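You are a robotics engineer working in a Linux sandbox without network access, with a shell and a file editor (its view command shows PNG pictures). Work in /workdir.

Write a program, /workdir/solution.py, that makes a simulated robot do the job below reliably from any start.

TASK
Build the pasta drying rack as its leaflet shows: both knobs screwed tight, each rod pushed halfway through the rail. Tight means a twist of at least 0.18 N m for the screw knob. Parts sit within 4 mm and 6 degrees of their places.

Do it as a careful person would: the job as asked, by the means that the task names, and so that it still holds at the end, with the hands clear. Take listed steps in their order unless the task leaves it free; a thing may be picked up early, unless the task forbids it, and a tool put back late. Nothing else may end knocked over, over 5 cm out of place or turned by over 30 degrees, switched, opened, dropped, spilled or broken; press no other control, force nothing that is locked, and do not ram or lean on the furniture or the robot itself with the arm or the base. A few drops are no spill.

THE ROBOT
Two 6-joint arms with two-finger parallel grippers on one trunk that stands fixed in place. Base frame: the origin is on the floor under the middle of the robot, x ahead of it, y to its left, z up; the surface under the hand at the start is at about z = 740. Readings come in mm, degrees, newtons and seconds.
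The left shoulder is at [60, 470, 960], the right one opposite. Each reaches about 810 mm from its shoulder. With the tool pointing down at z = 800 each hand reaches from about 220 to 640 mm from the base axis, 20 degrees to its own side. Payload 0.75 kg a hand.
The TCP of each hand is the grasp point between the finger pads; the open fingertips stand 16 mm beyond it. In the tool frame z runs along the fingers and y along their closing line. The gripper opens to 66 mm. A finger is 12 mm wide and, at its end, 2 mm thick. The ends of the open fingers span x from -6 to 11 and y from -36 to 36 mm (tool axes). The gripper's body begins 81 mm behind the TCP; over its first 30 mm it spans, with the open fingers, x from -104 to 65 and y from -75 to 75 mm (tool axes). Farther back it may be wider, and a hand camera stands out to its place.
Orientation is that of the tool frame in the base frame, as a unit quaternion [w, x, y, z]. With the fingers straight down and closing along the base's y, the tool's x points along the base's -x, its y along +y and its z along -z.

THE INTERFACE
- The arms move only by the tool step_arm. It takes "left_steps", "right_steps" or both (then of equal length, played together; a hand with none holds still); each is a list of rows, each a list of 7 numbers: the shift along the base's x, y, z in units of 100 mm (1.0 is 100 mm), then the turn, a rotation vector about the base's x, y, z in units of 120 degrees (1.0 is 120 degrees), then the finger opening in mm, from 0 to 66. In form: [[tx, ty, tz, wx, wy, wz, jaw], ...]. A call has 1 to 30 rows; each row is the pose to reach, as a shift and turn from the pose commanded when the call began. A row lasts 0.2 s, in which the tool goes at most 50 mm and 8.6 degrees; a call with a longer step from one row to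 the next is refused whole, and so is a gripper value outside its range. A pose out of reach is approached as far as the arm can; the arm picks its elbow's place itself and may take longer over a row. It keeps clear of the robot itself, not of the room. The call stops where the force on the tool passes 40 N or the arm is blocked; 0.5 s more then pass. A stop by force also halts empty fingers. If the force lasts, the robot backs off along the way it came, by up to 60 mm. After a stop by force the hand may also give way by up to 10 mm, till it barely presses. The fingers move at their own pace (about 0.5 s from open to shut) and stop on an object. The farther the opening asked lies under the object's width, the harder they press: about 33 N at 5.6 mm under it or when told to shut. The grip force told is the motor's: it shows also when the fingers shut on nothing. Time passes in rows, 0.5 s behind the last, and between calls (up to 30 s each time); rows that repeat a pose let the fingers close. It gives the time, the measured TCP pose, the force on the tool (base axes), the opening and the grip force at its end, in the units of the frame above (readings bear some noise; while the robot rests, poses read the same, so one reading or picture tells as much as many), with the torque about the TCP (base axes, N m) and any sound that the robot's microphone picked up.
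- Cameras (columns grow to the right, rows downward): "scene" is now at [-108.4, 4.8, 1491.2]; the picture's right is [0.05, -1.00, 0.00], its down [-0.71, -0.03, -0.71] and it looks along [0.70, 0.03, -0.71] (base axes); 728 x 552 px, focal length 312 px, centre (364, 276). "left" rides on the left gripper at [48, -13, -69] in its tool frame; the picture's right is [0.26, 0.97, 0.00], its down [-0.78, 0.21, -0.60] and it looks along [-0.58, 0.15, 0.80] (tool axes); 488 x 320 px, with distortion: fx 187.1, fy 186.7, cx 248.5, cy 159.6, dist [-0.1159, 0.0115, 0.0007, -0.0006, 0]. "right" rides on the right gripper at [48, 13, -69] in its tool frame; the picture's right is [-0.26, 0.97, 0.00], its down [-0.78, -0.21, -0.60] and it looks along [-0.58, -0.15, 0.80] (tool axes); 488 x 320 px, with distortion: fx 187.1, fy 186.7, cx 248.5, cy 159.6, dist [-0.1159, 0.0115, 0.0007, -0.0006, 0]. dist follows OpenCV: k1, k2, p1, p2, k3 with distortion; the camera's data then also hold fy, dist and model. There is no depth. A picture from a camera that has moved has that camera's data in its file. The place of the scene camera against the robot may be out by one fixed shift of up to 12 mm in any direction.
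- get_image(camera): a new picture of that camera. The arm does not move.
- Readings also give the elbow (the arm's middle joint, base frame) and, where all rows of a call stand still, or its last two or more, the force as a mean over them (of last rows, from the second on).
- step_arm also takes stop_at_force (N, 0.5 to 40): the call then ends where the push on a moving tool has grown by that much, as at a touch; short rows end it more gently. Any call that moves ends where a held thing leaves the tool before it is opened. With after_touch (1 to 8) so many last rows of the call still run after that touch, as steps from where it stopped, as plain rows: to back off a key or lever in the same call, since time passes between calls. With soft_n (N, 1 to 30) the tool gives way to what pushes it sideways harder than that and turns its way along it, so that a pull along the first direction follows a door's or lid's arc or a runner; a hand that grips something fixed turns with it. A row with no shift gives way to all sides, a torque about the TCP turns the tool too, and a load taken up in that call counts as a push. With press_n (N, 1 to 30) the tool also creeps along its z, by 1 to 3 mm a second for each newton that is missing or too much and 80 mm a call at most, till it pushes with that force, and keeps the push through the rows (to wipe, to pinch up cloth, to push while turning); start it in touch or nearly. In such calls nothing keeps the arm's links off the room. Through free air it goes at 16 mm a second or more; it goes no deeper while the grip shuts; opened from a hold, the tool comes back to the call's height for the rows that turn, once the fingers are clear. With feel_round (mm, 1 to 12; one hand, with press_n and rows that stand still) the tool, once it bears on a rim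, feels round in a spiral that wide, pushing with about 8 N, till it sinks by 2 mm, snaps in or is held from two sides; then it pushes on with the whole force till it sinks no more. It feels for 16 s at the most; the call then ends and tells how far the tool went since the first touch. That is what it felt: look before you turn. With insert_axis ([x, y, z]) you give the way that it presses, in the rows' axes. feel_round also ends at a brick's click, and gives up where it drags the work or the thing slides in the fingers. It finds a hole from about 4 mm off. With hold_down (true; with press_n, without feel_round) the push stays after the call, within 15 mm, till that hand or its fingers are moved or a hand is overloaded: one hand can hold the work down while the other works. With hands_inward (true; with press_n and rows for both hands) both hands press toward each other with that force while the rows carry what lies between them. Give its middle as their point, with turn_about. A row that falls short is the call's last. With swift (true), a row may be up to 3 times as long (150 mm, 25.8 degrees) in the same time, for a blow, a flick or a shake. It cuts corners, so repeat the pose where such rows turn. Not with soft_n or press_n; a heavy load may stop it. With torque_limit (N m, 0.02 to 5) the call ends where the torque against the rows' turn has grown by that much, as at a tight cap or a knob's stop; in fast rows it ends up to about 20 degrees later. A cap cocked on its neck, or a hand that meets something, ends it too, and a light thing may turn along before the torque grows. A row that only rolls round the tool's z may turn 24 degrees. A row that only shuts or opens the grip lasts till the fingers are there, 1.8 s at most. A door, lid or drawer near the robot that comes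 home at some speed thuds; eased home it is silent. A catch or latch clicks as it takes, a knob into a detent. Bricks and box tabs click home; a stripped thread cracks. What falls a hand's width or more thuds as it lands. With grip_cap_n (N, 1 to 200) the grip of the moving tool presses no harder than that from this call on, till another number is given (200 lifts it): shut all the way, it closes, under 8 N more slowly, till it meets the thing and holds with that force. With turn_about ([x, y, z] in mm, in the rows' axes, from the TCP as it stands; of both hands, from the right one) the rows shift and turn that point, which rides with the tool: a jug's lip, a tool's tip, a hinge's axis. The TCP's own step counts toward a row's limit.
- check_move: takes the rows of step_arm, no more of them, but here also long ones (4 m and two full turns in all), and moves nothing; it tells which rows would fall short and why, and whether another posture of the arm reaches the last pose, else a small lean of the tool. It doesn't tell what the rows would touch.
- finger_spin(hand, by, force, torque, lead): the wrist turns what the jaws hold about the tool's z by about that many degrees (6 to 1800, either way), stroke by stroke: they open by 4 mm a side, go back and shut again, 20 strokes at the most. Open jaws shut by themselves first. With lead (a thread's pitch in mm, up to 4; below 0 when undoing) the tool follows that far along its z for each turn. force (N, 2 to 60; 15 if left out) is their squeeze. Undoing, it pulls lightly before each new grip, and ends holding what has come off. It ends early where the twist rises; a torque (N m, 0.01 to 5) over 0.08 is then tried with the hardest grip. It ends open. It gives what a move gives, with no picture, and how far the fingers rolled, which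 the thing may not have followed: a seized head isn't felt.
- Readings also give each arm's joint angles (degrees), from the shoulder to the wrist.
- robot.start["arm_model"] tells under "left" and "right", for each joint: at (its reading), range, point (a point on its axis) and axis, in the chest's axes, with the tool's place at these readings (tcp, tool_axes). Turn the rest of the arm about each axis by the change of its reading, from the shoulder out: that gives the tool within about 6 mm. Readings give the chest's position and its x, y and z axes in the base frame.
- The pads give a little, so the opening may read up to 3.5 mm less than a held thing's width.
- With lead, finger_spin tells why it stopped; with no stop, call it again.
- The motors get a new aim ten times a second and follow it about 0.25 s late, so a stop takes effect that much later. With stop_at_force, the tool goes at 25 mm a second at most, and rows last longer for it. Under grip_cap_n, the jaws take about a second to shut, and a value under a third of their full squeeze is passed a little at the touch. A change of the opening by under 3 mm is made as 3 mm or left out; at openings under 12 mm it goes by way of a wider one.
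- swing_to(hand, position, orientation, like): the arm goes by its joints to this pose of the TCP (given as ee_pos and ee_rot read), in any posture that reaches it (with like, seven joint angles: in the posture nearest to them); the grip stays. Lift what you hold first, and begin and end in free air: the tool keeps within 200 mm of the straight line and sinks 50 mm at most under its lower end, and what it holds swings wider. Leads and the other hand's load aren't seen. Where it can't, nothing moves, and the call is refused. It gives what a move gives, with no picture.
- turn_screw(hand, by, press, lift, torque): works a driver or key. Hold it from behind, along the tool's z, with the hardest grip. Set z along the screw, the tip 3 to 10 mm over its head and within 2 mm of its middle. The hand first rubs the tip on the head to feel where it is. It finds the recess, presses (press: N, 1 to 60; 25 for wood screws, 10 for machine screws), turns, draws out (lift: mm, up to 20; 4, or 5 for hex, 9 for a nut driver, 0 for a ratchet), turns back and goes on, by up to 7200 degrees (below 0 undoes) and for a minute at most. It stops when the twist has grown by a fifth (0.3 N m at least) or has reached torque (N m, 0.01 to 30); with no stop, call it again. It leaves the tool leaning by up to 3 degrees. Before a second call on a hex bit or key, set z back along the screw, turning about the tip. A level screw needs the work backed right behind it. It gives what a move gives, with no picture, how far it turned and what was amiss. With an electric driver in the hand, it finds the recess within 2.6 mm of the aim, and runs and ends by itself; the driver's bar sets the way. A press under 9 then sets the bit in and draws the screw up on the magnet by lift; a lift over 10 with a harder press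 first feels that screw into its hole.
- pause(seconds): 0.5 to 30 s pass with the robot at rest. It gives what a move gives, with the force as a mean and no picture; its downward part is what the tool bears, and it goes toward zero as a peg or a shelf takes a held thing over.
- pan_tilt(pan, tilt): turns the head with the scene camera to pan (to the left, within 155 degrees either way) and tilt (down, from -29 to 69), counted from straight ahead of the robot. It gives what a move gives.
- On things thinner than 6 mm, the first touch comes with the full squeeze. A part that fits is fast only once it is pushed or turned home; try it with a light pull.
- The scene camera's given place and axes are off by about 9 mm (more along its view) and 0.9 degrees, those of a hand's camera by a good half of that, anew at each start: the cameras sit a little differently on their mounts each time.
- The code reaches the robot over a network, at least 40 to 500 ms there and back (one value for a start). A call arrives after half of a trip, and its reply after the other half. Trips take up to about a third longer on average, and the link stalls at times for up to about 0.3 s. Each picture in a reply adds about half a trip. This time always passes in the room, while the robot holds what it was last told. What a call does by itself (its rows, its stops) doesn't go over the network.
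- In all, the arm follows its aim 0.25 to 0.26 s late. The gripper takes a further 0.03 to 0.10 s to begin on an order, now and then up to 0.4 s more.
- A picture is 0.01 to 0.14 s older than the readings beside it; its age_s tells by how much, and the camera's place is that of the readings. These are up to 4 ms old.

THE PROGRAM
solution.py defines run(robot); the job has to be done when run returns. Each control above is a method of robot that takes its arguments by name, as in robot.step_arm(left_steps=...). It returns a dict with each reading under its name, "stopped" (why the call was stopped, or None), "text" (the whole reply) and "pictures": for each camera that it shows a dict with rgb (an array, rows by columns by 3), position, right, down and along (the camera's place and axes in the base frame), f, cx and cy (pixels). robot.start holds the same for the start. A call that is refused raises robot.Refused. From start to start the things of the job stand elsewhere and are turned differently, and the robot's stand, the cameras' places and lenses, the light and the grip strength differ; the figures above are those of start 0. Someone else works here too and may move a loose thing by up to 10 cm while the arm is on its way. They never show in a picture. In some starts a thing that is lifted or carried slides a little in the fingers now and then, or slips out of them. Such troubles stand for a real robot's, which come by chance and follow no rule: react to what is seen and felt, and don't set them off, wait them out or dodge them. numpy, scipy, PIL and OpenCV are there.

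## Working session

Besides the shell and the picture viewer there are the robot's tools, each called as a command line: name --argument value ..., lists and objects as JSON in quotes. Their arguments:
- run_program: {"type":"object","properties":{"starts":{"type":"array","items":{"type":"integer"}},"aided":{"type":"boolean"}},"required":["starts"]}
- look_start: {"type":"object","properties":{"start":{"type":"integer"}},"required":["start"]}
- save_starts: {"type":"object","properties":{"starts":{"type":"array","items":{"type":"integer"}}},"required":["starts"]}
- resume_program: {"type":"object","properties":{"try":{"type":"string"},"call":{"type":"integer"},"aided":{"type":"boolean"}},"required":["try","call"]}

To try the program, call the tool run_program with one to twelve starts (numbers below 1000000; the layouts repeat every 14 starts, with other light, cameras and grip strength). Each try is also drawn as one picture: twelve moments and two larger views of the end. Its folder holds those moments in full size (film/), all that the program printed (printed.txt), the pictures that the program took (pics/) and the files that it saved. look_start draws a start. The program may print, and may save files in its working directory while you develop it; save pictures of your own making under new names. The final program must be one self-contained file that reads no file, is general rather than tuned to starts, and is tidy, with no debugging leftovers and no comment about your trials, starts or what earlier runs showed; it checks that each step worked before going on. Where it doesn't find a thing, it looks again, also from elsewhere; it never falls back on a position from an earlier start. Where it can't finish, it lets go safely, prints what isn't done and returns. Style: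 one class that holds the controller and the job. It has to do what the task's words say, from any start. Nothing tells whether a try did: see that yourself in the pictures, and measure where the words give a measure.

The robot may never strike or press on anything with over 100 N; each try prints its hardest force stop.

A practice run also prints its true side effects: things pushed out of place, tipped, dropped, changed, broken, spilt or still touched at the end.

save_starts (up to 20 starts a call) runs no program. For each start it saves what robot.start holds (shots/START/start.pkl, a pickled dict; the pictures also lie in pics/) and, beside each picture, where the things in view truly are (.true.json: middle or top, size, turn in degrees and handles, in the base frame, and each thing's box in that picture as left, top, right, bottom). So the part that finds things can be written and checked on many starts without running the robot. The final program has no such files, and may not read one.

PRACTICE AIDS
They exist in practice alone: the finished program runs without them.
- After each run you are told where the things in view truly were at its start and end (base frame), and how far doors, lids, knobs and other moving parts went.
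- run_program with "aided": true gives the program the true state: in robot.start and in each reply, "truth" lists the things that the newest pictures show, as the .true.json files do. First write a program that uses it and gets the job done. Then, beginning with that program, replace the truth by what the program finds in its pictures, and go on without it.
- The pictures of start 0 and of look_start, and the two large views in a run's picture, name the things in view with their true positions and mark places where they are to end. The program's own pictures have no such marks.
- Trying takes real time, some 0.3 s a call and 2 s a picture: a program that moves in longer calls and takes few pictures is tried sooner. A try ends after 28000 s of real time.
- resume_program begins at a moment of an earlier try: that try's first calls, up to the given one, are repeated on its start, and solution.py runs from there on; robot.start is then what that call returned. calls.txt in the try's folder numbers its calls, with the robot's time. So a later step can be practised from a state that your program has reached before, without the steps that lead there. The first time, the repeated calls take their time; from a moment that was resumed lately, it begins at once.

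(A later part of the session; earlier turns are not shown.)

View /workdir/dev/m.png

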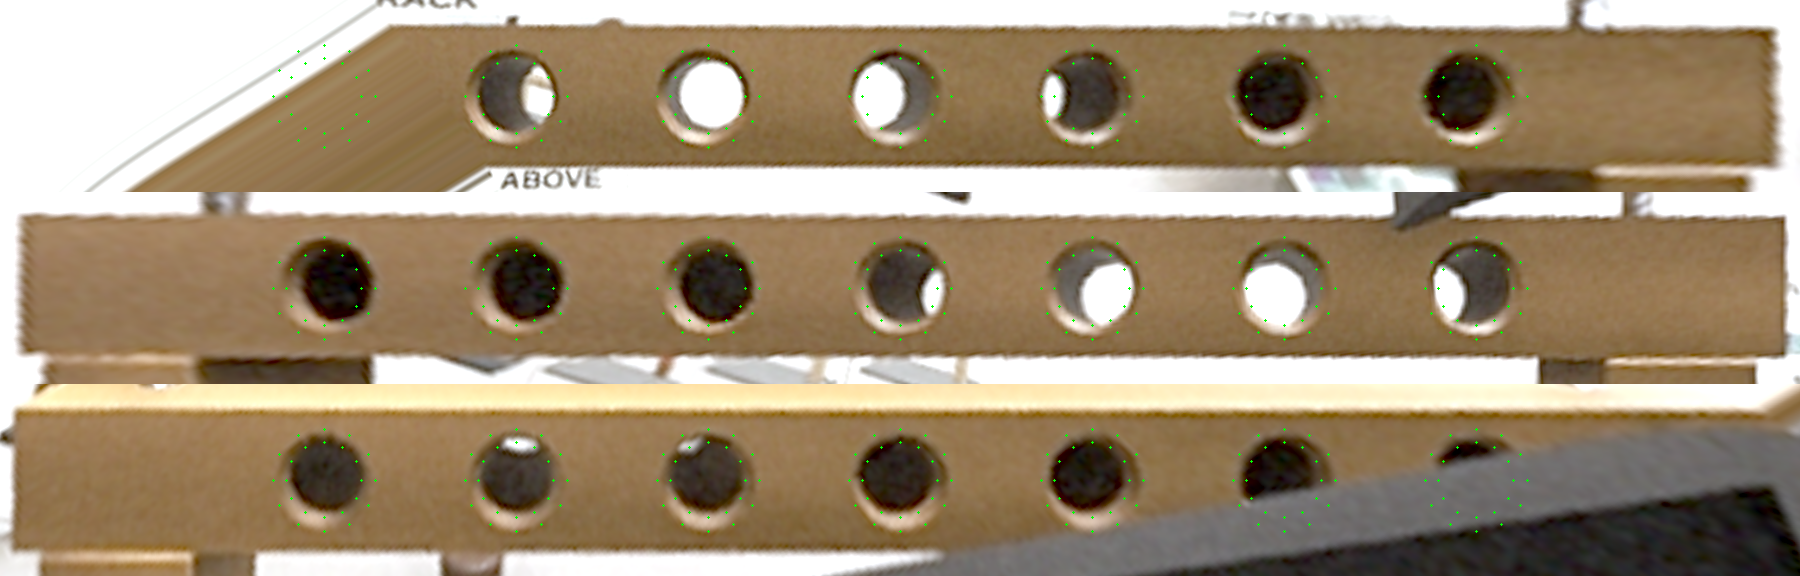

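resume_program --try "013_start0" --call 186 --aided true

```text
start 0: the program ran to its end; ended at 523 s after 10 calls; force stops 0; side effects: none; picture: runs/014_start0/film.png
truly, at the start (base frame, mm): slate base middle [381.0, 98.0, 760.0], turned 124.0 degrees; square post middle [473.0, -149.0, 832.0], turned -120.0 degrees; square post middle [626.0, -43.0, 832.0], turned -69.0 degrees; drilled rail middle [549.0, -213.0, 752.0], turned -179.0 degrees; drying rod middle [476.0, 519.0, 758.0], turned -80.0 degrees; drying rod middle [481.0, 489.0, 758.0], turned -80.0 degrees; drying rod middle [487.0, 460.0, 758.0], turned -80.0 degrees; drying rod middle [492.0, 430.0, 758.0], turned -80.0 degrees; drying rod middle [497.0, 401.0, 758.0], turned -80.0 degrees; drying rod middle [502.0, 371.0, 758.0], turned -80.0 degrees; drying rod middle [508.0, 342.0, 758.0], turned -80.0 degrees; screw knob middle [580.0, -296.0, 754.0], turned -12.0 degrees; screw knob middle [588.0, 80.0, 754.0], turned 60.0 degrees; icing nozzle middle [457.0, -525.0, 760.0], turned -90.0 degrees; cookie press caddy middle [500.0, -720.0, 754.0], turned -90.0 degrees; icing nozzle middle [445.0, -470.0, 760.0], turned -90.0 degrees
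truly, at the end (base frame, mm): slate base middle [357.0, 17.0, 760.0], turned 81.0 degrees; square post middle [377.0, 146.0, 851.0], turned -8.0 degrees; square post middle [337.0, -111.0, 851.0], turned -100.0 degrees; drilled rail middle [358.0, 17.0, 920.0], turned -99.0 degrees; drying rod middle [476.0, 519.0, 758.0], turned -80.0 degrees; drying rod middle [481.0, 489.0, 758.0], turned -80.0 degrees; drying rod middle [487.0, 460.0, 758.0], turned -80.0 degrees; drying rod middle [492.0, 430.0, 758.0], turned -80.0 degrees; drying rod middle [497.0, 401.0, 758.0], turned -80.0 degrees; drying rod middle [502.0, 371.0, 758.0], turned -80.0 degrees; drying rod middle [508.0, 342.0, 758.0], turned -80.0 degrees; screw knob middle [337.0, -112.0, 948.0], turned 166.0 degrees; screw knob middle [588.0, 80.0, 754.0], turned 60.0 degrees; icing nozzle middle [445.0, -360.0, 760.0], turned -90.0 degrees; icing nozzle middle [457.0, -415.0, 760.0], turned -90.0 degrees; icing nozzle middle [445.0, -470.0, 760.0], turned -90.0 degrees
real 293 cpu 1
```

```bash
cd /workdir; cut -c1-600 runs/014_start0/log.txt | grep -v '^rod\|^post\|^rail\|^base\|^left_'
```

```text
   #187 finger_spin TEXT ['fingers rolled: 305.0', 'strokes: 5']
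t 322.7
 #188 look left dcam [-0.   0.1 -0.2  0.  -0.  -0. ] base1:16/16 rail1:57/68 post2:59/61 knob1:49/62
   offset [  -0.2   -0.3    5.1    0.3   -0.3 -150. ] tool [-0.7  1.6 38.5] q [ 52.4  20.5  79.   -0.8  81.  147.8] w 66.1 [1.2, 2.3, 3.0] [-0.07, 0.06, 0.05] [([337.0, -111.0, 951.0], 116.0)]
== CHECKPOINT spun call 188 t=322.7
   #189 finger_spin TEXT ['fingers rolled: 97.0', 'strokes: 4', 'stopped: the arm has no room for the strokes']
t 366.1
 #190 look left dcam [ 0.1  0.1 -0.1  0.   0.  -0. ] base1:16/16 rail1:59/69 post2:58/61 knob1:32/47
   offset [  -0.1   -0.3    5.     0.4   -0.3 -150. ] tool [-0.6 -0.3 40.5] q [ 52.3  20.5  78.6  -0.2  81.7 147.2] w 29.6 [1.5, 0.7, 0.0] [0.02, 0.04, 0.03] [([337.0, -111.0, 951.0], 21.0)]
== CHECKPOINT spun call 190 t=366.1
   #191 finger_spin TEXT ['fingers rolled: 360.0', 'strokes: 3']
t 395.9
 #192 look left dcam [ 0.   0.  -0.1  0.   0.  -0. ] base1:17/17 rail1:56/68 post2:57/61 knob1:39/55M(1.2mm,0.4d)
   offset [  -0.2   -0.1    3.9   -0.2   -0.5 -150. ] tool [ 0.5  0.7 40.2] q [ 52.1  20.4  78.9  -0.1  81.6 146.2] w 45.5 [-0.5, -1.7, -1.2] [0.07, -0.18, 0.03] [([337.0, -111.0, 950.0], 22.0)]
== CHECKPOINT spun call 192 t=395.9
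   #193 finger_spin TEXT ['fingers rolled: 224.0', 'strokes: 4']
t 459.2
 #194 look left dcam [ 0.1  0.  -0.  -0.   0.1 -0. ] base1:17/17 rail1:56/68 post2:56/61 knob1:51/63
   offset [  -0.2   -0.2    3.6   -0.5   -0.5 -150. ] tool [ 1.3  1.3 37.1] q [ 51.6  20.5  79.4   0.7  81.  146.3] w 65.5 [2.1, 3.5, 2.0] [-0.15, 0.1, 0.01] [([337.0, -111.0, 949.0], 161.0)]
== CHECKPOINT spun call 194 t=459.2
   #195 finger_spin TEXT ['fingers rolled: 360.0', 'strokes: 6']
t 522.9
 #196 look left dcam [ 0.1 -0.1 -0.1  0.   0.  -0. ] base1:17/17 rail1:57/68 post2:61/62 knob1:39/57M(1.7mm,0.4d)
   offset [   0.4   -0.5    2.    -0.5    0.  -150. ] tool [ 2.7  0.1 36.2] q [ 51.8  20.3  79.8   0.5  81.  143.6] w 47.0 [1.7, 0.7, -0.8] [-0.04, 0.09, 0.03] [([337.0, -112.0, 948.0], 166.0)]
== CHECKPOINT spun call 196 t=522.9
time: 522.9
right_ee_pos: [337.8, -114.6, 968.1]
right_ee_rot: [-0.002, 0.719, 0.695, -0.01]
right_wrist_force: [1.7, 0.7, -0.8]
right_mean force: [1.15, 1.44, 0.5]
right_wrist_torque: [-0.04, 0.09, 0.03]
right_gripper_width: 47.0
right_finger_force: 0.0
right_joint angles: [51.8, 20.3, 0.0, 79.8, 0.5, 81.0, 143.6]
right_elbow: [159.1, -344.1, 1221.1]
chest position: [-0.0, -0.0, 960.0]
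chest axes: [[1.0, 0.0, 0.0], [0.0, 1.0, 0.0], [0.0, 0.0, 1.0]]
head pan, tilt: [4.0, 49.9]
fingers rolled: 360.0
strokes: 6 ['stopped', 'text', 'time', 'left_ee_pos', 'left_ee_rot', 'left_wrist_force', 'left_mean force', 'left_wrist_torque', 'left_gripper_width', 'left_finger_force', 'left_joint angles', 'left_elbow', 'right_ee_pos', 'right_ee_rot', 'right_wrist_force', 'right_mean force', 'right_wrist_torque', 'right_gripper_width', 'right_finger_force', 'right_joint angles', 'right_elbow', 'chest position', 'chest axes', 'head pan, tilt', 'fingers rolled', 'strokes', 'truth', 'pictures']
== CHECKPOINT end call 196 t=522.9
knob 1 [ 333.9 -109.9  933.9    0.4   -0.4  111.3]
knob 2 [584.1  82.6 740.    0.   -0.  -34.9]
```

```bash
cd /workdir && wc -l src/*.py dev/*.py
```

```text
   377 src/a_geom.py
   347 src/b_see.py
   201 src/c_move.py
    92 src/d_job.py
    63 src/e_base.py
   164 src/f_hand.py
    78 src/g_build.py
     8 src/z_run.py
    49 dev/ba.py
     9 dev/build.py
    11 dev/crop.py
     5 dev/e1.py
    22 dev/e2.py
    32 dev/e3.py
    12 dev/e4.py
     3 dev/ed.py
    17 dev/fr.py
    62 dev/harness.py
    28 dev/kin.py
    36 dev/lib0.py
    39 dev/lib1.py
    16 dev/mont.py
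    72 dev/off.py
   120 dev/proto.py
    31 dev/rep.py
     7 dev/t1.py
     9 dev/t10.py
     8 dev/t11.py
    17 dev/t12.py
    17 dev/t13.py
    18 dev/t14.py
    28 dev/t15.py
     6 dev/t16.py
    33 dev/t17.py
     9 dev/t18.py
    13 dev/t19.py
     8 dev/t2.py
    36 dev/t20.py
    13 dev/t21.py
    13 dev/t22.py
    21 dev/t23.py
    11 dev/t24.py
    21 dev/t25.py
    46 dev/t26.py
    12 dev/t27.py
    15 dev/t28.py
    12 dev/t29.py
     7 dev/t3.py
    17 dev/t4.py
    67 dev/t5.py
    32 dev/t6.py
    28 dev/t7.py
    32 dev/t8.py
     5 dev/t9.py
    11 dev/tab.py
     5 dev/tab2.py
    11 dev/v.py
    10 dev/vr.py
  2492 total
```

```bash
cd /workdir && cat src/a_geom.py
```

```text
"""Builds the pasta drying rack: posts, rail, knobs, then rods.

Lengths are in mm and angles in degrees. A pose is a 4x4 matrix, a twist a shift and a
rotation vector. One Kalman filter holds the arms' and cameras' errors and the pose of every
part; it is fed by fitting the parts' outlines to the edges in the pictures.
"""
from types import SimpleNamespace

import cv2
import numpy as np
from scipy.spatial.transform import Rotation

DEG = np.pi / 180
X, Y, Z = AXES = np.eye(3)
TABLE = 740.0
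HANDS = ("left", "right")
SIDE = {"left": 1, "right": -1}
OTHER = {"left": "right", "right": "left"}
OPEN, PAD = 66.0, 9 * Z
PLATFORM = (np.array([[1, 0, 0, -110], [0, 1, 0, 0], [0, 0, 1, TABLE], [0, 0, 0, 1]]), np.array([290, 700, 95]))


class Setback(Exception):
    """A step did not work out and has to be tried afresh."""


# ---------------------------------------------------------------- poses

def unit(v):
    return v / np.maximum(np.linalg.norm(v, axis=-1, keepdims=True), 1e-9)


def pose(shift=(0, 0, 0), turn=(0, 0, 0)):
    """Pose(s) from a shift and a rotation vector."""
    shift, turn = np.broadcast_arrays(np.asarray(shift, float), np.asarray(turn, float))
    T = np.zeros(shift.shape[:-1] + (4, 4))
    R = Rotation.from_rotvec(turn.reshape(-1, 3) * DEG).as_matrix()
    T[..., :3, :3] = R.reshape(shift.shape + (3,))
    T[..., :3, 3] = shift
    T[..., 3, 3] = 1
    return T


def about(axis, angle):
    """Turn(s) about one axis."""
    return pose(turn=np.multiply.outer(angle, axis))


def turns(axis, n):
    return about(axis, np.arange(n) * 360 / n)


def twist(T):
    return np.r_[T[:3, 3], Rotation.from_matrix(T[:3, :3]).as_rotvec() / DEG]


def nudge(d):
    return pose(d[..., :3], d[..., 3:])


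def inv(T):
    return np.linalg.inv(T)


def carry(T, points):
    """Points (n, 3) moved by pose(s) T."""
    return points @ np.swapaxes(T[..., :3, :3], -1, -2) + T[..., None, :3, 3]


def adjoint(T):
    """Maps a twist in the frame T to the same twist in the outer frame."""
    R = T[:3, :3]
    return np.block([[R, np.cross(T[:3, 3], R.T).T * DEG], [np.zeros((3, 3)), R]])


def gap(A, B):
    """Distance and angle between two poses."""
    d = twist(inv(A) @ B)
    return np.linalg.norm(d[:3]), np.linalg.norm(d[3:])


# ---------------------------------------------------------------- the arm

SHOULDER = {h: np.array([60.0, 470.0 * SIDE[h], 960.0]) for h in HANDS}
UPPER_ARM, FOREARM, WRIST = np.array([59.55, 0, 300]), 300.0, 199.7
JOINT_RANGE = np.array([[-170, 170], [-95, 67], [18, 165], [-170, 170], [10, 113], [-170, 170]])
HOME = np.array([10.0, -20, 90, 0, 90, 0])
JOINT_AXIS = (2, 1, 1, 0, 1, 0)

# Standard deviations: joint offsets and their give under gravity, what these leave unexplained,
# the noise of a camera's pose, and the error of an outline.
JOINT_ERRORS = [1.2, 1.2, 1.2, 3, 3, 3, 0.01, 0.6, 0.5, 0.4, 0.4, 0.01]
SAG = np.array([0, 1.6, 0.6, 0.2, 0.2, 0])
FRICTION = np.array([0.17, 0.3, 0.15, 0.15, 0.2, 0.3])
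LOAD_FRICTION = np.array([0, 0.9, 0.35, 0.1, 0.1, 0])
STIFFNESS = np.array([2.0, 3.0, 3.0, 0.5, 1.0, 0.5])
WOBBLE = [0.4, 0.4, 0.4, 0.1, 0.1, 0.1]
SHOT = [0.15, 0.15, 0.15, 0.06, 0.06, 0.06]
MODEL_ERROR = [0.15, 0.15, 0.15, 0.06, 0.06, 0.06]


def joint_signs(hand):
    s = -SIDE[hand]
    return np.array([s, 1, 1, s, 1, s])


def links(hand, q):
    """Frames behind each of the six joints, and the tool's, for joint angles q (..., 6)."""
    angles = (q - [0, 0, 90, 0, 0, 0]) * joint_signs(hand)
    offsets = (SHOULDER[hand], 0 * X, UPPER_ARM, 0 * X, FOREARM * X, 0 * X)
    frames, T = [], np.eye(4)
    for j, offset in enumerate(offsets):
        T = T @ pose(offset, np.multiply.outer(angles[..., j], AXES[JOINT_AXIS[j]]))
        frames.append(T)
    return np.stack(frames + [T @ pose(WRIST * X, 90 * Y)], -3)


def tool_pose(hand, q):
    return links(hand, q)[..., 6, :, :]


def joint_twists(hand, F):
    """The twist that a degree of each joint makes, for the frames F."""
    return np.transpose([adjoint(F[j])[:, 3 + JOINT_AXIS[j]] for j in range(6)]) * joint_signs(hand)


def joint_angles(hand, T):
    """Joint angles for tool pose(s) T, elbow up and wrist bent down; NaN out of reach."""
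    w = T[..., :3, 3] - WRIST * T[..., :3, 2] - SHOULDER[hand]
    d, a = np.linalg.norm(w, axis=-1), np.linalg.norm(UPPER_ARM)
    crank = np.arctan2(UPPER_ARM[0], UPPER_ARM[2])
    with np.errstate(invalid="ignore"):
        lift = np.arcsin(w[..., 2] / d) + np.arccos((a * a + d * d - FOREARM**2) / (2 * a * d))
        bend = np.arccos((a * a + FOREARM**2 - d * d) / (2 * a * FOREARM))
    arm = np.stack([np.arctan2(w[..., 1], w[..., 0]), np.pi / 2 - lift - crank,
                    np.pi - bend + crank], -1) / DEG
    known = np.nan_to_num(arm)
    M = inv(about(Z, known[..., 0]) @ about(Y, known[..., 1] + known[..., 2] - 90))
    M = M @ T @ about(Y, -90)
    wrist = np.stack([np.arctan2(M[..., 1, 0], -M[..., 2, 0]),
                      np.arccos(np.clip(M[..., 0, 0], -1, 1)),
                      np.arctan2(M[..., 0, 1], M[..., 0, 2])], -1) / DEG
    return np.concatenate([arm, wrist], -1) * joint_signs(hand)


def loads(hand, q):
    """Gravity's torque on each joint, in parts of its largest."""
    F = links(hand, q)
    masses = [(1, UPPER_ARM * 0.7, 0.8), (2, 150 * X, 0.7), (6, -110 * Z, 1.0)]
    torque = np.zeros(np.shape(q))
    for link, centre, kg in masses:
        at = carry(F[..., link, :, :], centre[None])[..., 0, :]
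        for j in range(min(link, 5) + 1):
            lever = np.cross(at - F[..., j, :3, 3], -Z)
            torque[..., j] += kg * (lever * F[..., j, :3, JOINT_AXIS[j]]).sum(-1)
    return torque * joint_signs(hand) / [1, 1100, 500, 90, 90, 90]


def chain(a, b, ra, rb, n):
    """A row of balls (x, y, z, radius)."""
    return np.linspace([*a, ra], [*b, rb], n)


def hand_balls(hand, opening):
    """Balls that cover the gripper, in the tool frame."""
    finger = np.vstack([chain((2.5 + 2.5 * s, 1.5, 13), (2.5 + 20 * s, 15, -52), 4.5, 14, 11) for s in (-1, 1)]
                       + [chain((-20, 16, -68), (20, 16, -68), 14, 14, 3)])
    finger[:, 1] += opening / 2
    body = [(-80, 0, -103, 28), (-48, 0, -112, 26), (-5, 50, -100, 30), (-5, -50, -100, 30),
            (0, 0, -110, 36), (0, 0, -150, 38), (0, 0, -195, 40), (48, -13 * SIDE[hand], -92, 20)]
    return np.vstack([finger, finger * [1, -1, 1, 1], body])


# ---------------------------------------------------------------- the parts

WOOD, SLATE, BROWN, STEEL, HOLE, BARE = range(6)
SOCKET_X, SOCKET_FLOOR, COLLAR_TOP = 130.0, 18.0, 40.0
POST_HEIGHT, STUD_TOP = 150.0, 185.0
RAIL_HEIGHT, HOLE_PITCH = 24.0, 30.0
KNOB_HEIGHT, ROD_HALF = 28.0, 110.0
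BENCH, BENCH_SKEW, TRAIL = 360 + 25j, -10.0, 140.0


def outline(centre, tangent, face1, face2, radius, material, flat=False):
    """Rows that describe points on a rounded edge between two faces, or on a flat marking."""
    columns = np.broadcast_arrays(centre, tangent, face1, face2, np.array([radius, material, flat]))
    return np.hstack(columns).astype(float)


def box_outline(centre, half, radius, material):
    rows = []
    for a in range(3):
        length = half[a] - radius - 1.5
        along = np.linspace(-length, length, int(np.clip(length / 1.5, 7, 40)))[:, None] * AXES[a]
        for s, t in ((1, 1), (1, -1), (-1, 1), (-1, -1)):
            n1, n2 = s * AXES[a - 1], t * AXES[a - 2]
            corner = centre + (n1 + n2) * (np.array(half) - radius)
            rows.append(outline(corner + along, AXES[a], n1, n2, radius, material))
    return np.vstack(rows)


def circle(axis, n):
    """Radial and tangent directions round an axis."""
    radial = turns(axis, n)[:, :3, :3] @ np.roll(axis, 1)
    return radial, np.cross(axis, radial)


def cylinder_outline(axis, low, high, radius, rounding, material, n):
    along = np.linspace(low + rounding + 1, high - rounding - 1, int(np.clip((high - low) / 3, 3, 40)))
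    rows = [outline(along[:, None] * axis, axis, 0 * X, 0 * X, radius, material)]
    radial, tangent = circle(axis, n)
    for end, s in ((low, -1), (high, 1)):
        rim = (end - s * rounding) * axis + (radius - rounding) * radial
        rows.append(outline(rim, tangent, s * axis, radial, rounding, material))
    return np.vstack(rows)


def hole_outline(centre, normal, radius, n):
    radial, tangent = circle(normal, n)
    return outline(centre + radius * radial, tangent, normal, -radial, 0, HOLE, True)


def collar_outline(x):
    along = np.linspace(-13, 13, 9)[:, None]
    return np.vstack([outline([x, 0, 39.8] + 17.6 * n + along * np.cross(Z, n), np.cross(Z, n),
                              Z, n, 0, STEEL, True) for n in (X, Y, -X, -Y)])


def lattice(xs, ys, zs):
    return np.stack(np.meshgrid(xs, ys, zs), -1).reshape(-1, 3).astype(float)


def hold(width, opening, frames, point, tilts):
    """Tool poses that pinch at a point of each frame, closing along its y, tilted from its -z."""
    tools = pose(point) @ about(Y, 180.0 - np.array(tilts)) @ pose(-PAD)
    return SimpleNamespace(width=width, opening=opening, grips=(frames[:, None] @ tools).reshape(-1, 4, 4))


# For each kind of part: how many there are, boxes that hold it, balls that cover it, points inside
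# it, the ways it can lie on the table (the first is the usual one), the ways to hold it, and its
# outline.
SHAPES = {
    "base": SimpleNamespace(
        count=1, material=SLATE, inset=1,
        boxes=[((0, 0, 10), (155, 55, 8))] + [((s * SOCKET_X, 0, 29), (17.8, 17.8, 11)) for s in (-1, 1)],
        balls=np.zeros((0, 4)),
        inside=lattice(np.linspace(-149, 149, 9), (-49, -32, 32, 49), [9]),
        lies=[pose()],
        holds=[hold(35, 56, turns(Z, 4), 33 * Z, range(0, 51, 10))],
        outline=np.vstack([box_outline(10 * Z, (155, 55, 8), 2.5, SLATE),
                           collar_outline(SOCKET_X), collar_outline(-SOCKET_X)])),
    "rail": SimpleNamespace(
        count=1, material=WOOD, inset=1,
        boxes=[((0, 0, 0), (148, 13, 12))],
        balls=chain(-137 * X, 137 * X, 16, 16, 15),
        inside=lattice(np.linspace(-143, 143, 9), (-7, 7), (-5, 7)),
        lies=[pose(12 * Z), pose(13 * Z, 90 * X)],
        holds=[hold(26, 46, turns(Z, 2), (-15, 0, 2), range(-30, 51, 10))],
        outline=np.vstack([box_outline(0 * Z, (148, 13, 12), 0.3, WOOD)]
                          + [hole_outline(s * SOCKET_X * X + 12 * n, n, 3.5, 8)
                             for s in (-1, 1) for n in (Z, -Z)])),
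    "post": SimpleNamespace(
        count=2, material=WOOD, inset=1,
        boxes=[((0, 0, 75), (13, 13, 75)), ((0, 0, 167.5), (3, 3, 17.5))],
        balls=chain(14 * Z, 172 * Z, 17, 16, 9),
        inside=lattice((-7, 7), (-7, 7), np.linspace(6, 144, 8)),
        lies=[pose(), pose((-75, 0, 13), 90 * Y)],
        holds=[hold(26, 50, turns(Z, 4), 126 * Z, range(-30, 61, 10)),
               hold(6, 36, turns(Z, 36), 170 * Z, range(30, 76, 5))],
        outline=box_outline(75 * Z, (13, 13, 75), 1.2, WOOD)),
    "rod": SimpleNamespace(
        count=7, material=WOOD, inset=2.5,
        boxes=[((0, 0, 0), (ROD_HALF, 6, 6))],
        balls=chain(-104 * X, 104 * X, 7, 7, 17),
        inside=lattice(np.linspace(-107, 107, 15), (-1.5, 1.5), [1]),
        lies=[pose(18 * Z), pose(6 * Z), pose(22 * Z)],
        holds=[hold(12, 22, turns(Z, 2), (-45, 0, -2), range(15, 36, 5))],
        outline=cylinder_outline(X, -ROD_HALF, ROD_HALF, 6, 1.5, WOOD, 16)),
    "knob": SimpleNamespace(
        count=2, material=BROWN, inset=4.5,
        boxes=[((0, 0, 22), (16, 16, 6)), ((0, 0, 8), (10, 10, 8))],
        balls=np.array([[0, 0, 16, 18.0]]),
        inside=np.vstack([12 * circle(Z, 12)[0] + 22 * Z, 5 * circle(Z, 6)[0] + 10 * Z, [25 * Z]]),
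        lies=[pose(), pose(28 * Z, 180 * X), pose((-15, 0, 9.5), 70 * Y)],
        holds=[hold(32, 52, turns(Z, 24), 22 * Z, [0]), hold(32, 52, turns(Z, 24), 22 * Z, range(0, 46, 15))],
        outline=np.vstack([cylinder_outline(Z, 16, 28, 15.4, 2.5, BROWN, 36),
                           cylinder_outline(Z, 0, 17, 10, 1.3, BROWN, 24)])),
}


# ---------------------------------------------------------------- pictures

def camera_pose(picture):
    R = np.transpose([picture["right"], picture["down"], picture["along"]])
    return pose(picture["position"], Rotation.from_matrix(R).as_rotvec() / DEG)


def project(lens, points):
    """Pixels of points in the camera's frame."""
    xy = points[..., :2] / np.maximum(points[..., 2:], 1.0)
    r2 = np.minimum((xy**2).sum(-1, keepdims=True), 9)
    k1, k2, p1, p2, k3 = lens.dist
    p = np.array([p2, p1])
    xy = xy * (1 + r2 * (k1 + r2 * (k2 + r2 * k3)) + 2 * (xy @ p)[..., None]) + r2 * p
    return xy * lens.focal + lens.centre


def in_picture(lens, points, border=4):
    uv = project(lens, points)
    inside = ((uv > border) & (uv < lens.size - 1 - border)).all(-1)
    return inside & (points[..., 2] > 15) & (points[..., 2] > 0.4 * np.linalg.norm(points, axis=-1))


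def looks_like(material, colour):
    """Whether white-balanced colours can belong to a material."""
    r, g, b = np.moveaxis(colour, -1, 0)
    light = (r + g + b) / 3
    yellow, red = (g - b) / (3 * light + 0.1), (r - g) / (3 * light + 0.1)
    if material == WOOD:
        return (yellow > 0.11 - 0.075 * light) & (red > 0.035) & (r > 0.15)
    if material == BROWN:
        return (red > 0.03) & (yellow < 0.12 - 0.09 * light) & (light < 0.75)
    if material == BARE:
        return (np.abs(red) < 0.025) & (np.abs(yellow) < 0.035) & (light > 0.6)
    return (np.abs(red + 0.01) < 0.06) & (np.abs(yellow) < 0.08) & (light < 0.5)


def sample(image, uv):
    return cv2.remap(image, uv.astype(np.float32), None, cv2.INTER_CUBIC, borderMode=cv2.BORDER_REPLICATE)


def edge_candidates(image, uv, normal, material, reach):
    """Up to four edges of the right kind along each outward normal, in pixels from uv."""
    s = np.arange(-reach - 3, reach + 3.01, 0.5)
    line = uv[:, None] + s[:, None] * normal[:, None]
    profile = sum(sample(image, line + k * normal[:, None, ::-1] * [-1, 1]) for k in (-1, 0, 1)) / 3
    step, inner, outer = profile[:, 6:-2] - profile[:, 2:-6], profile[:, :-8], profile[:, 8:]
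    rise, strength = step.mean(-1), np.linalg.norm(step, axis=-1)
    wood_in, wood_out = looks_like(WOOD, inner), looks_like(WOOD, outer)
    warm_in, warm_out = ((c[..., 0] - c[..., 2]) / (c.sum(-1) + 0.1) for c in (inner, outer))
    fits = np.choose(material[:, None], [
        (wood_in | (warm_in > 0.06) & (warm_out < 0.035)) & ~wood_out,
        looks_like(SLATE, inner) & ~wood_out & (rise > 0.12),
        ((warm_in > 0.03) | (inner.mean(-1) < 0.15)) & (rise > 0.05 + 0.15 * inner.mean(-1)),
        ~wood_in & looks_like(SLATE, outer) & (rise < -0.08),
        wood_in & (rise < -0.25 * inner.mean(-1))])
    a, b, c = strength[:, :-2], strength[:, 1:-1], strength[:, 2:]
    peak = (b > a) & (b >= c) & (b > 0.1) & fits[:, 1:-1]
    found = np.where(peak, s[5:-5] + 0.25 * (a - c) / np.minimum(a - 2 * b + c, -1e-6), 1e3)
    nearest = np.argsort(np.abs(found), axis=1)[:, :4]
    return np.take_along_axis(found, nearest, 1), np.take_along_axis(np.sign(rise[:, 1:-1]), nearest, 1)


def rays(lens):
    """Directions, in the camera's frame, of every second pixel."""
    uv = lattice(*(np.arange(0, n, 2) + 0.5 for n in lens.size), [0])[:, :2]
    xy = (uv - lens.centre) / lens.focal
    for _ in range(25):
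        xy += (uv - project(lens, np.c_[xy, np.ones(len(xy))] * 10)) / lens.focal
    return unit(np.c_[xy, np.ones(len(xy))])


def hidden(points, eye, boxes, balls):
    """Which lines of sight from points (..., 3) to the eye meet a box or a ball."""
    ray = eye - points
    length = np.linalg.norm(ray, axis=-1, keepdims=True)
    ray = ray / length
    along = ray @ balls[:, :3].T - (ray * points).sum(-1, keepdims=True)
    away = (balls[:, :3]**2).sum(-1) - 2 * points @ balls[:, :3].T + (points**2).sum(-1, keepdims=True)
    along_ray = np.clip(along, 0, length - 12)
    blocked = (away - along_ray * (2 * along - along_ray) < balls[:, 3]**2).any(-1)
    for T, half in boxes:
        start, d = (points - T[:3, 3]) @ T[:3, :3], ray @ T[:3, :3] + 1e-9
        enter = ((-np.sign(d) * half - start) / d).max(-1)
        leave = ((np.sign(d) * half - start) / d).min(-1)
        blocked |= (leave > np.maximum(enter, 0.5)) & (enter < length[..., 0])
    return blocked
```

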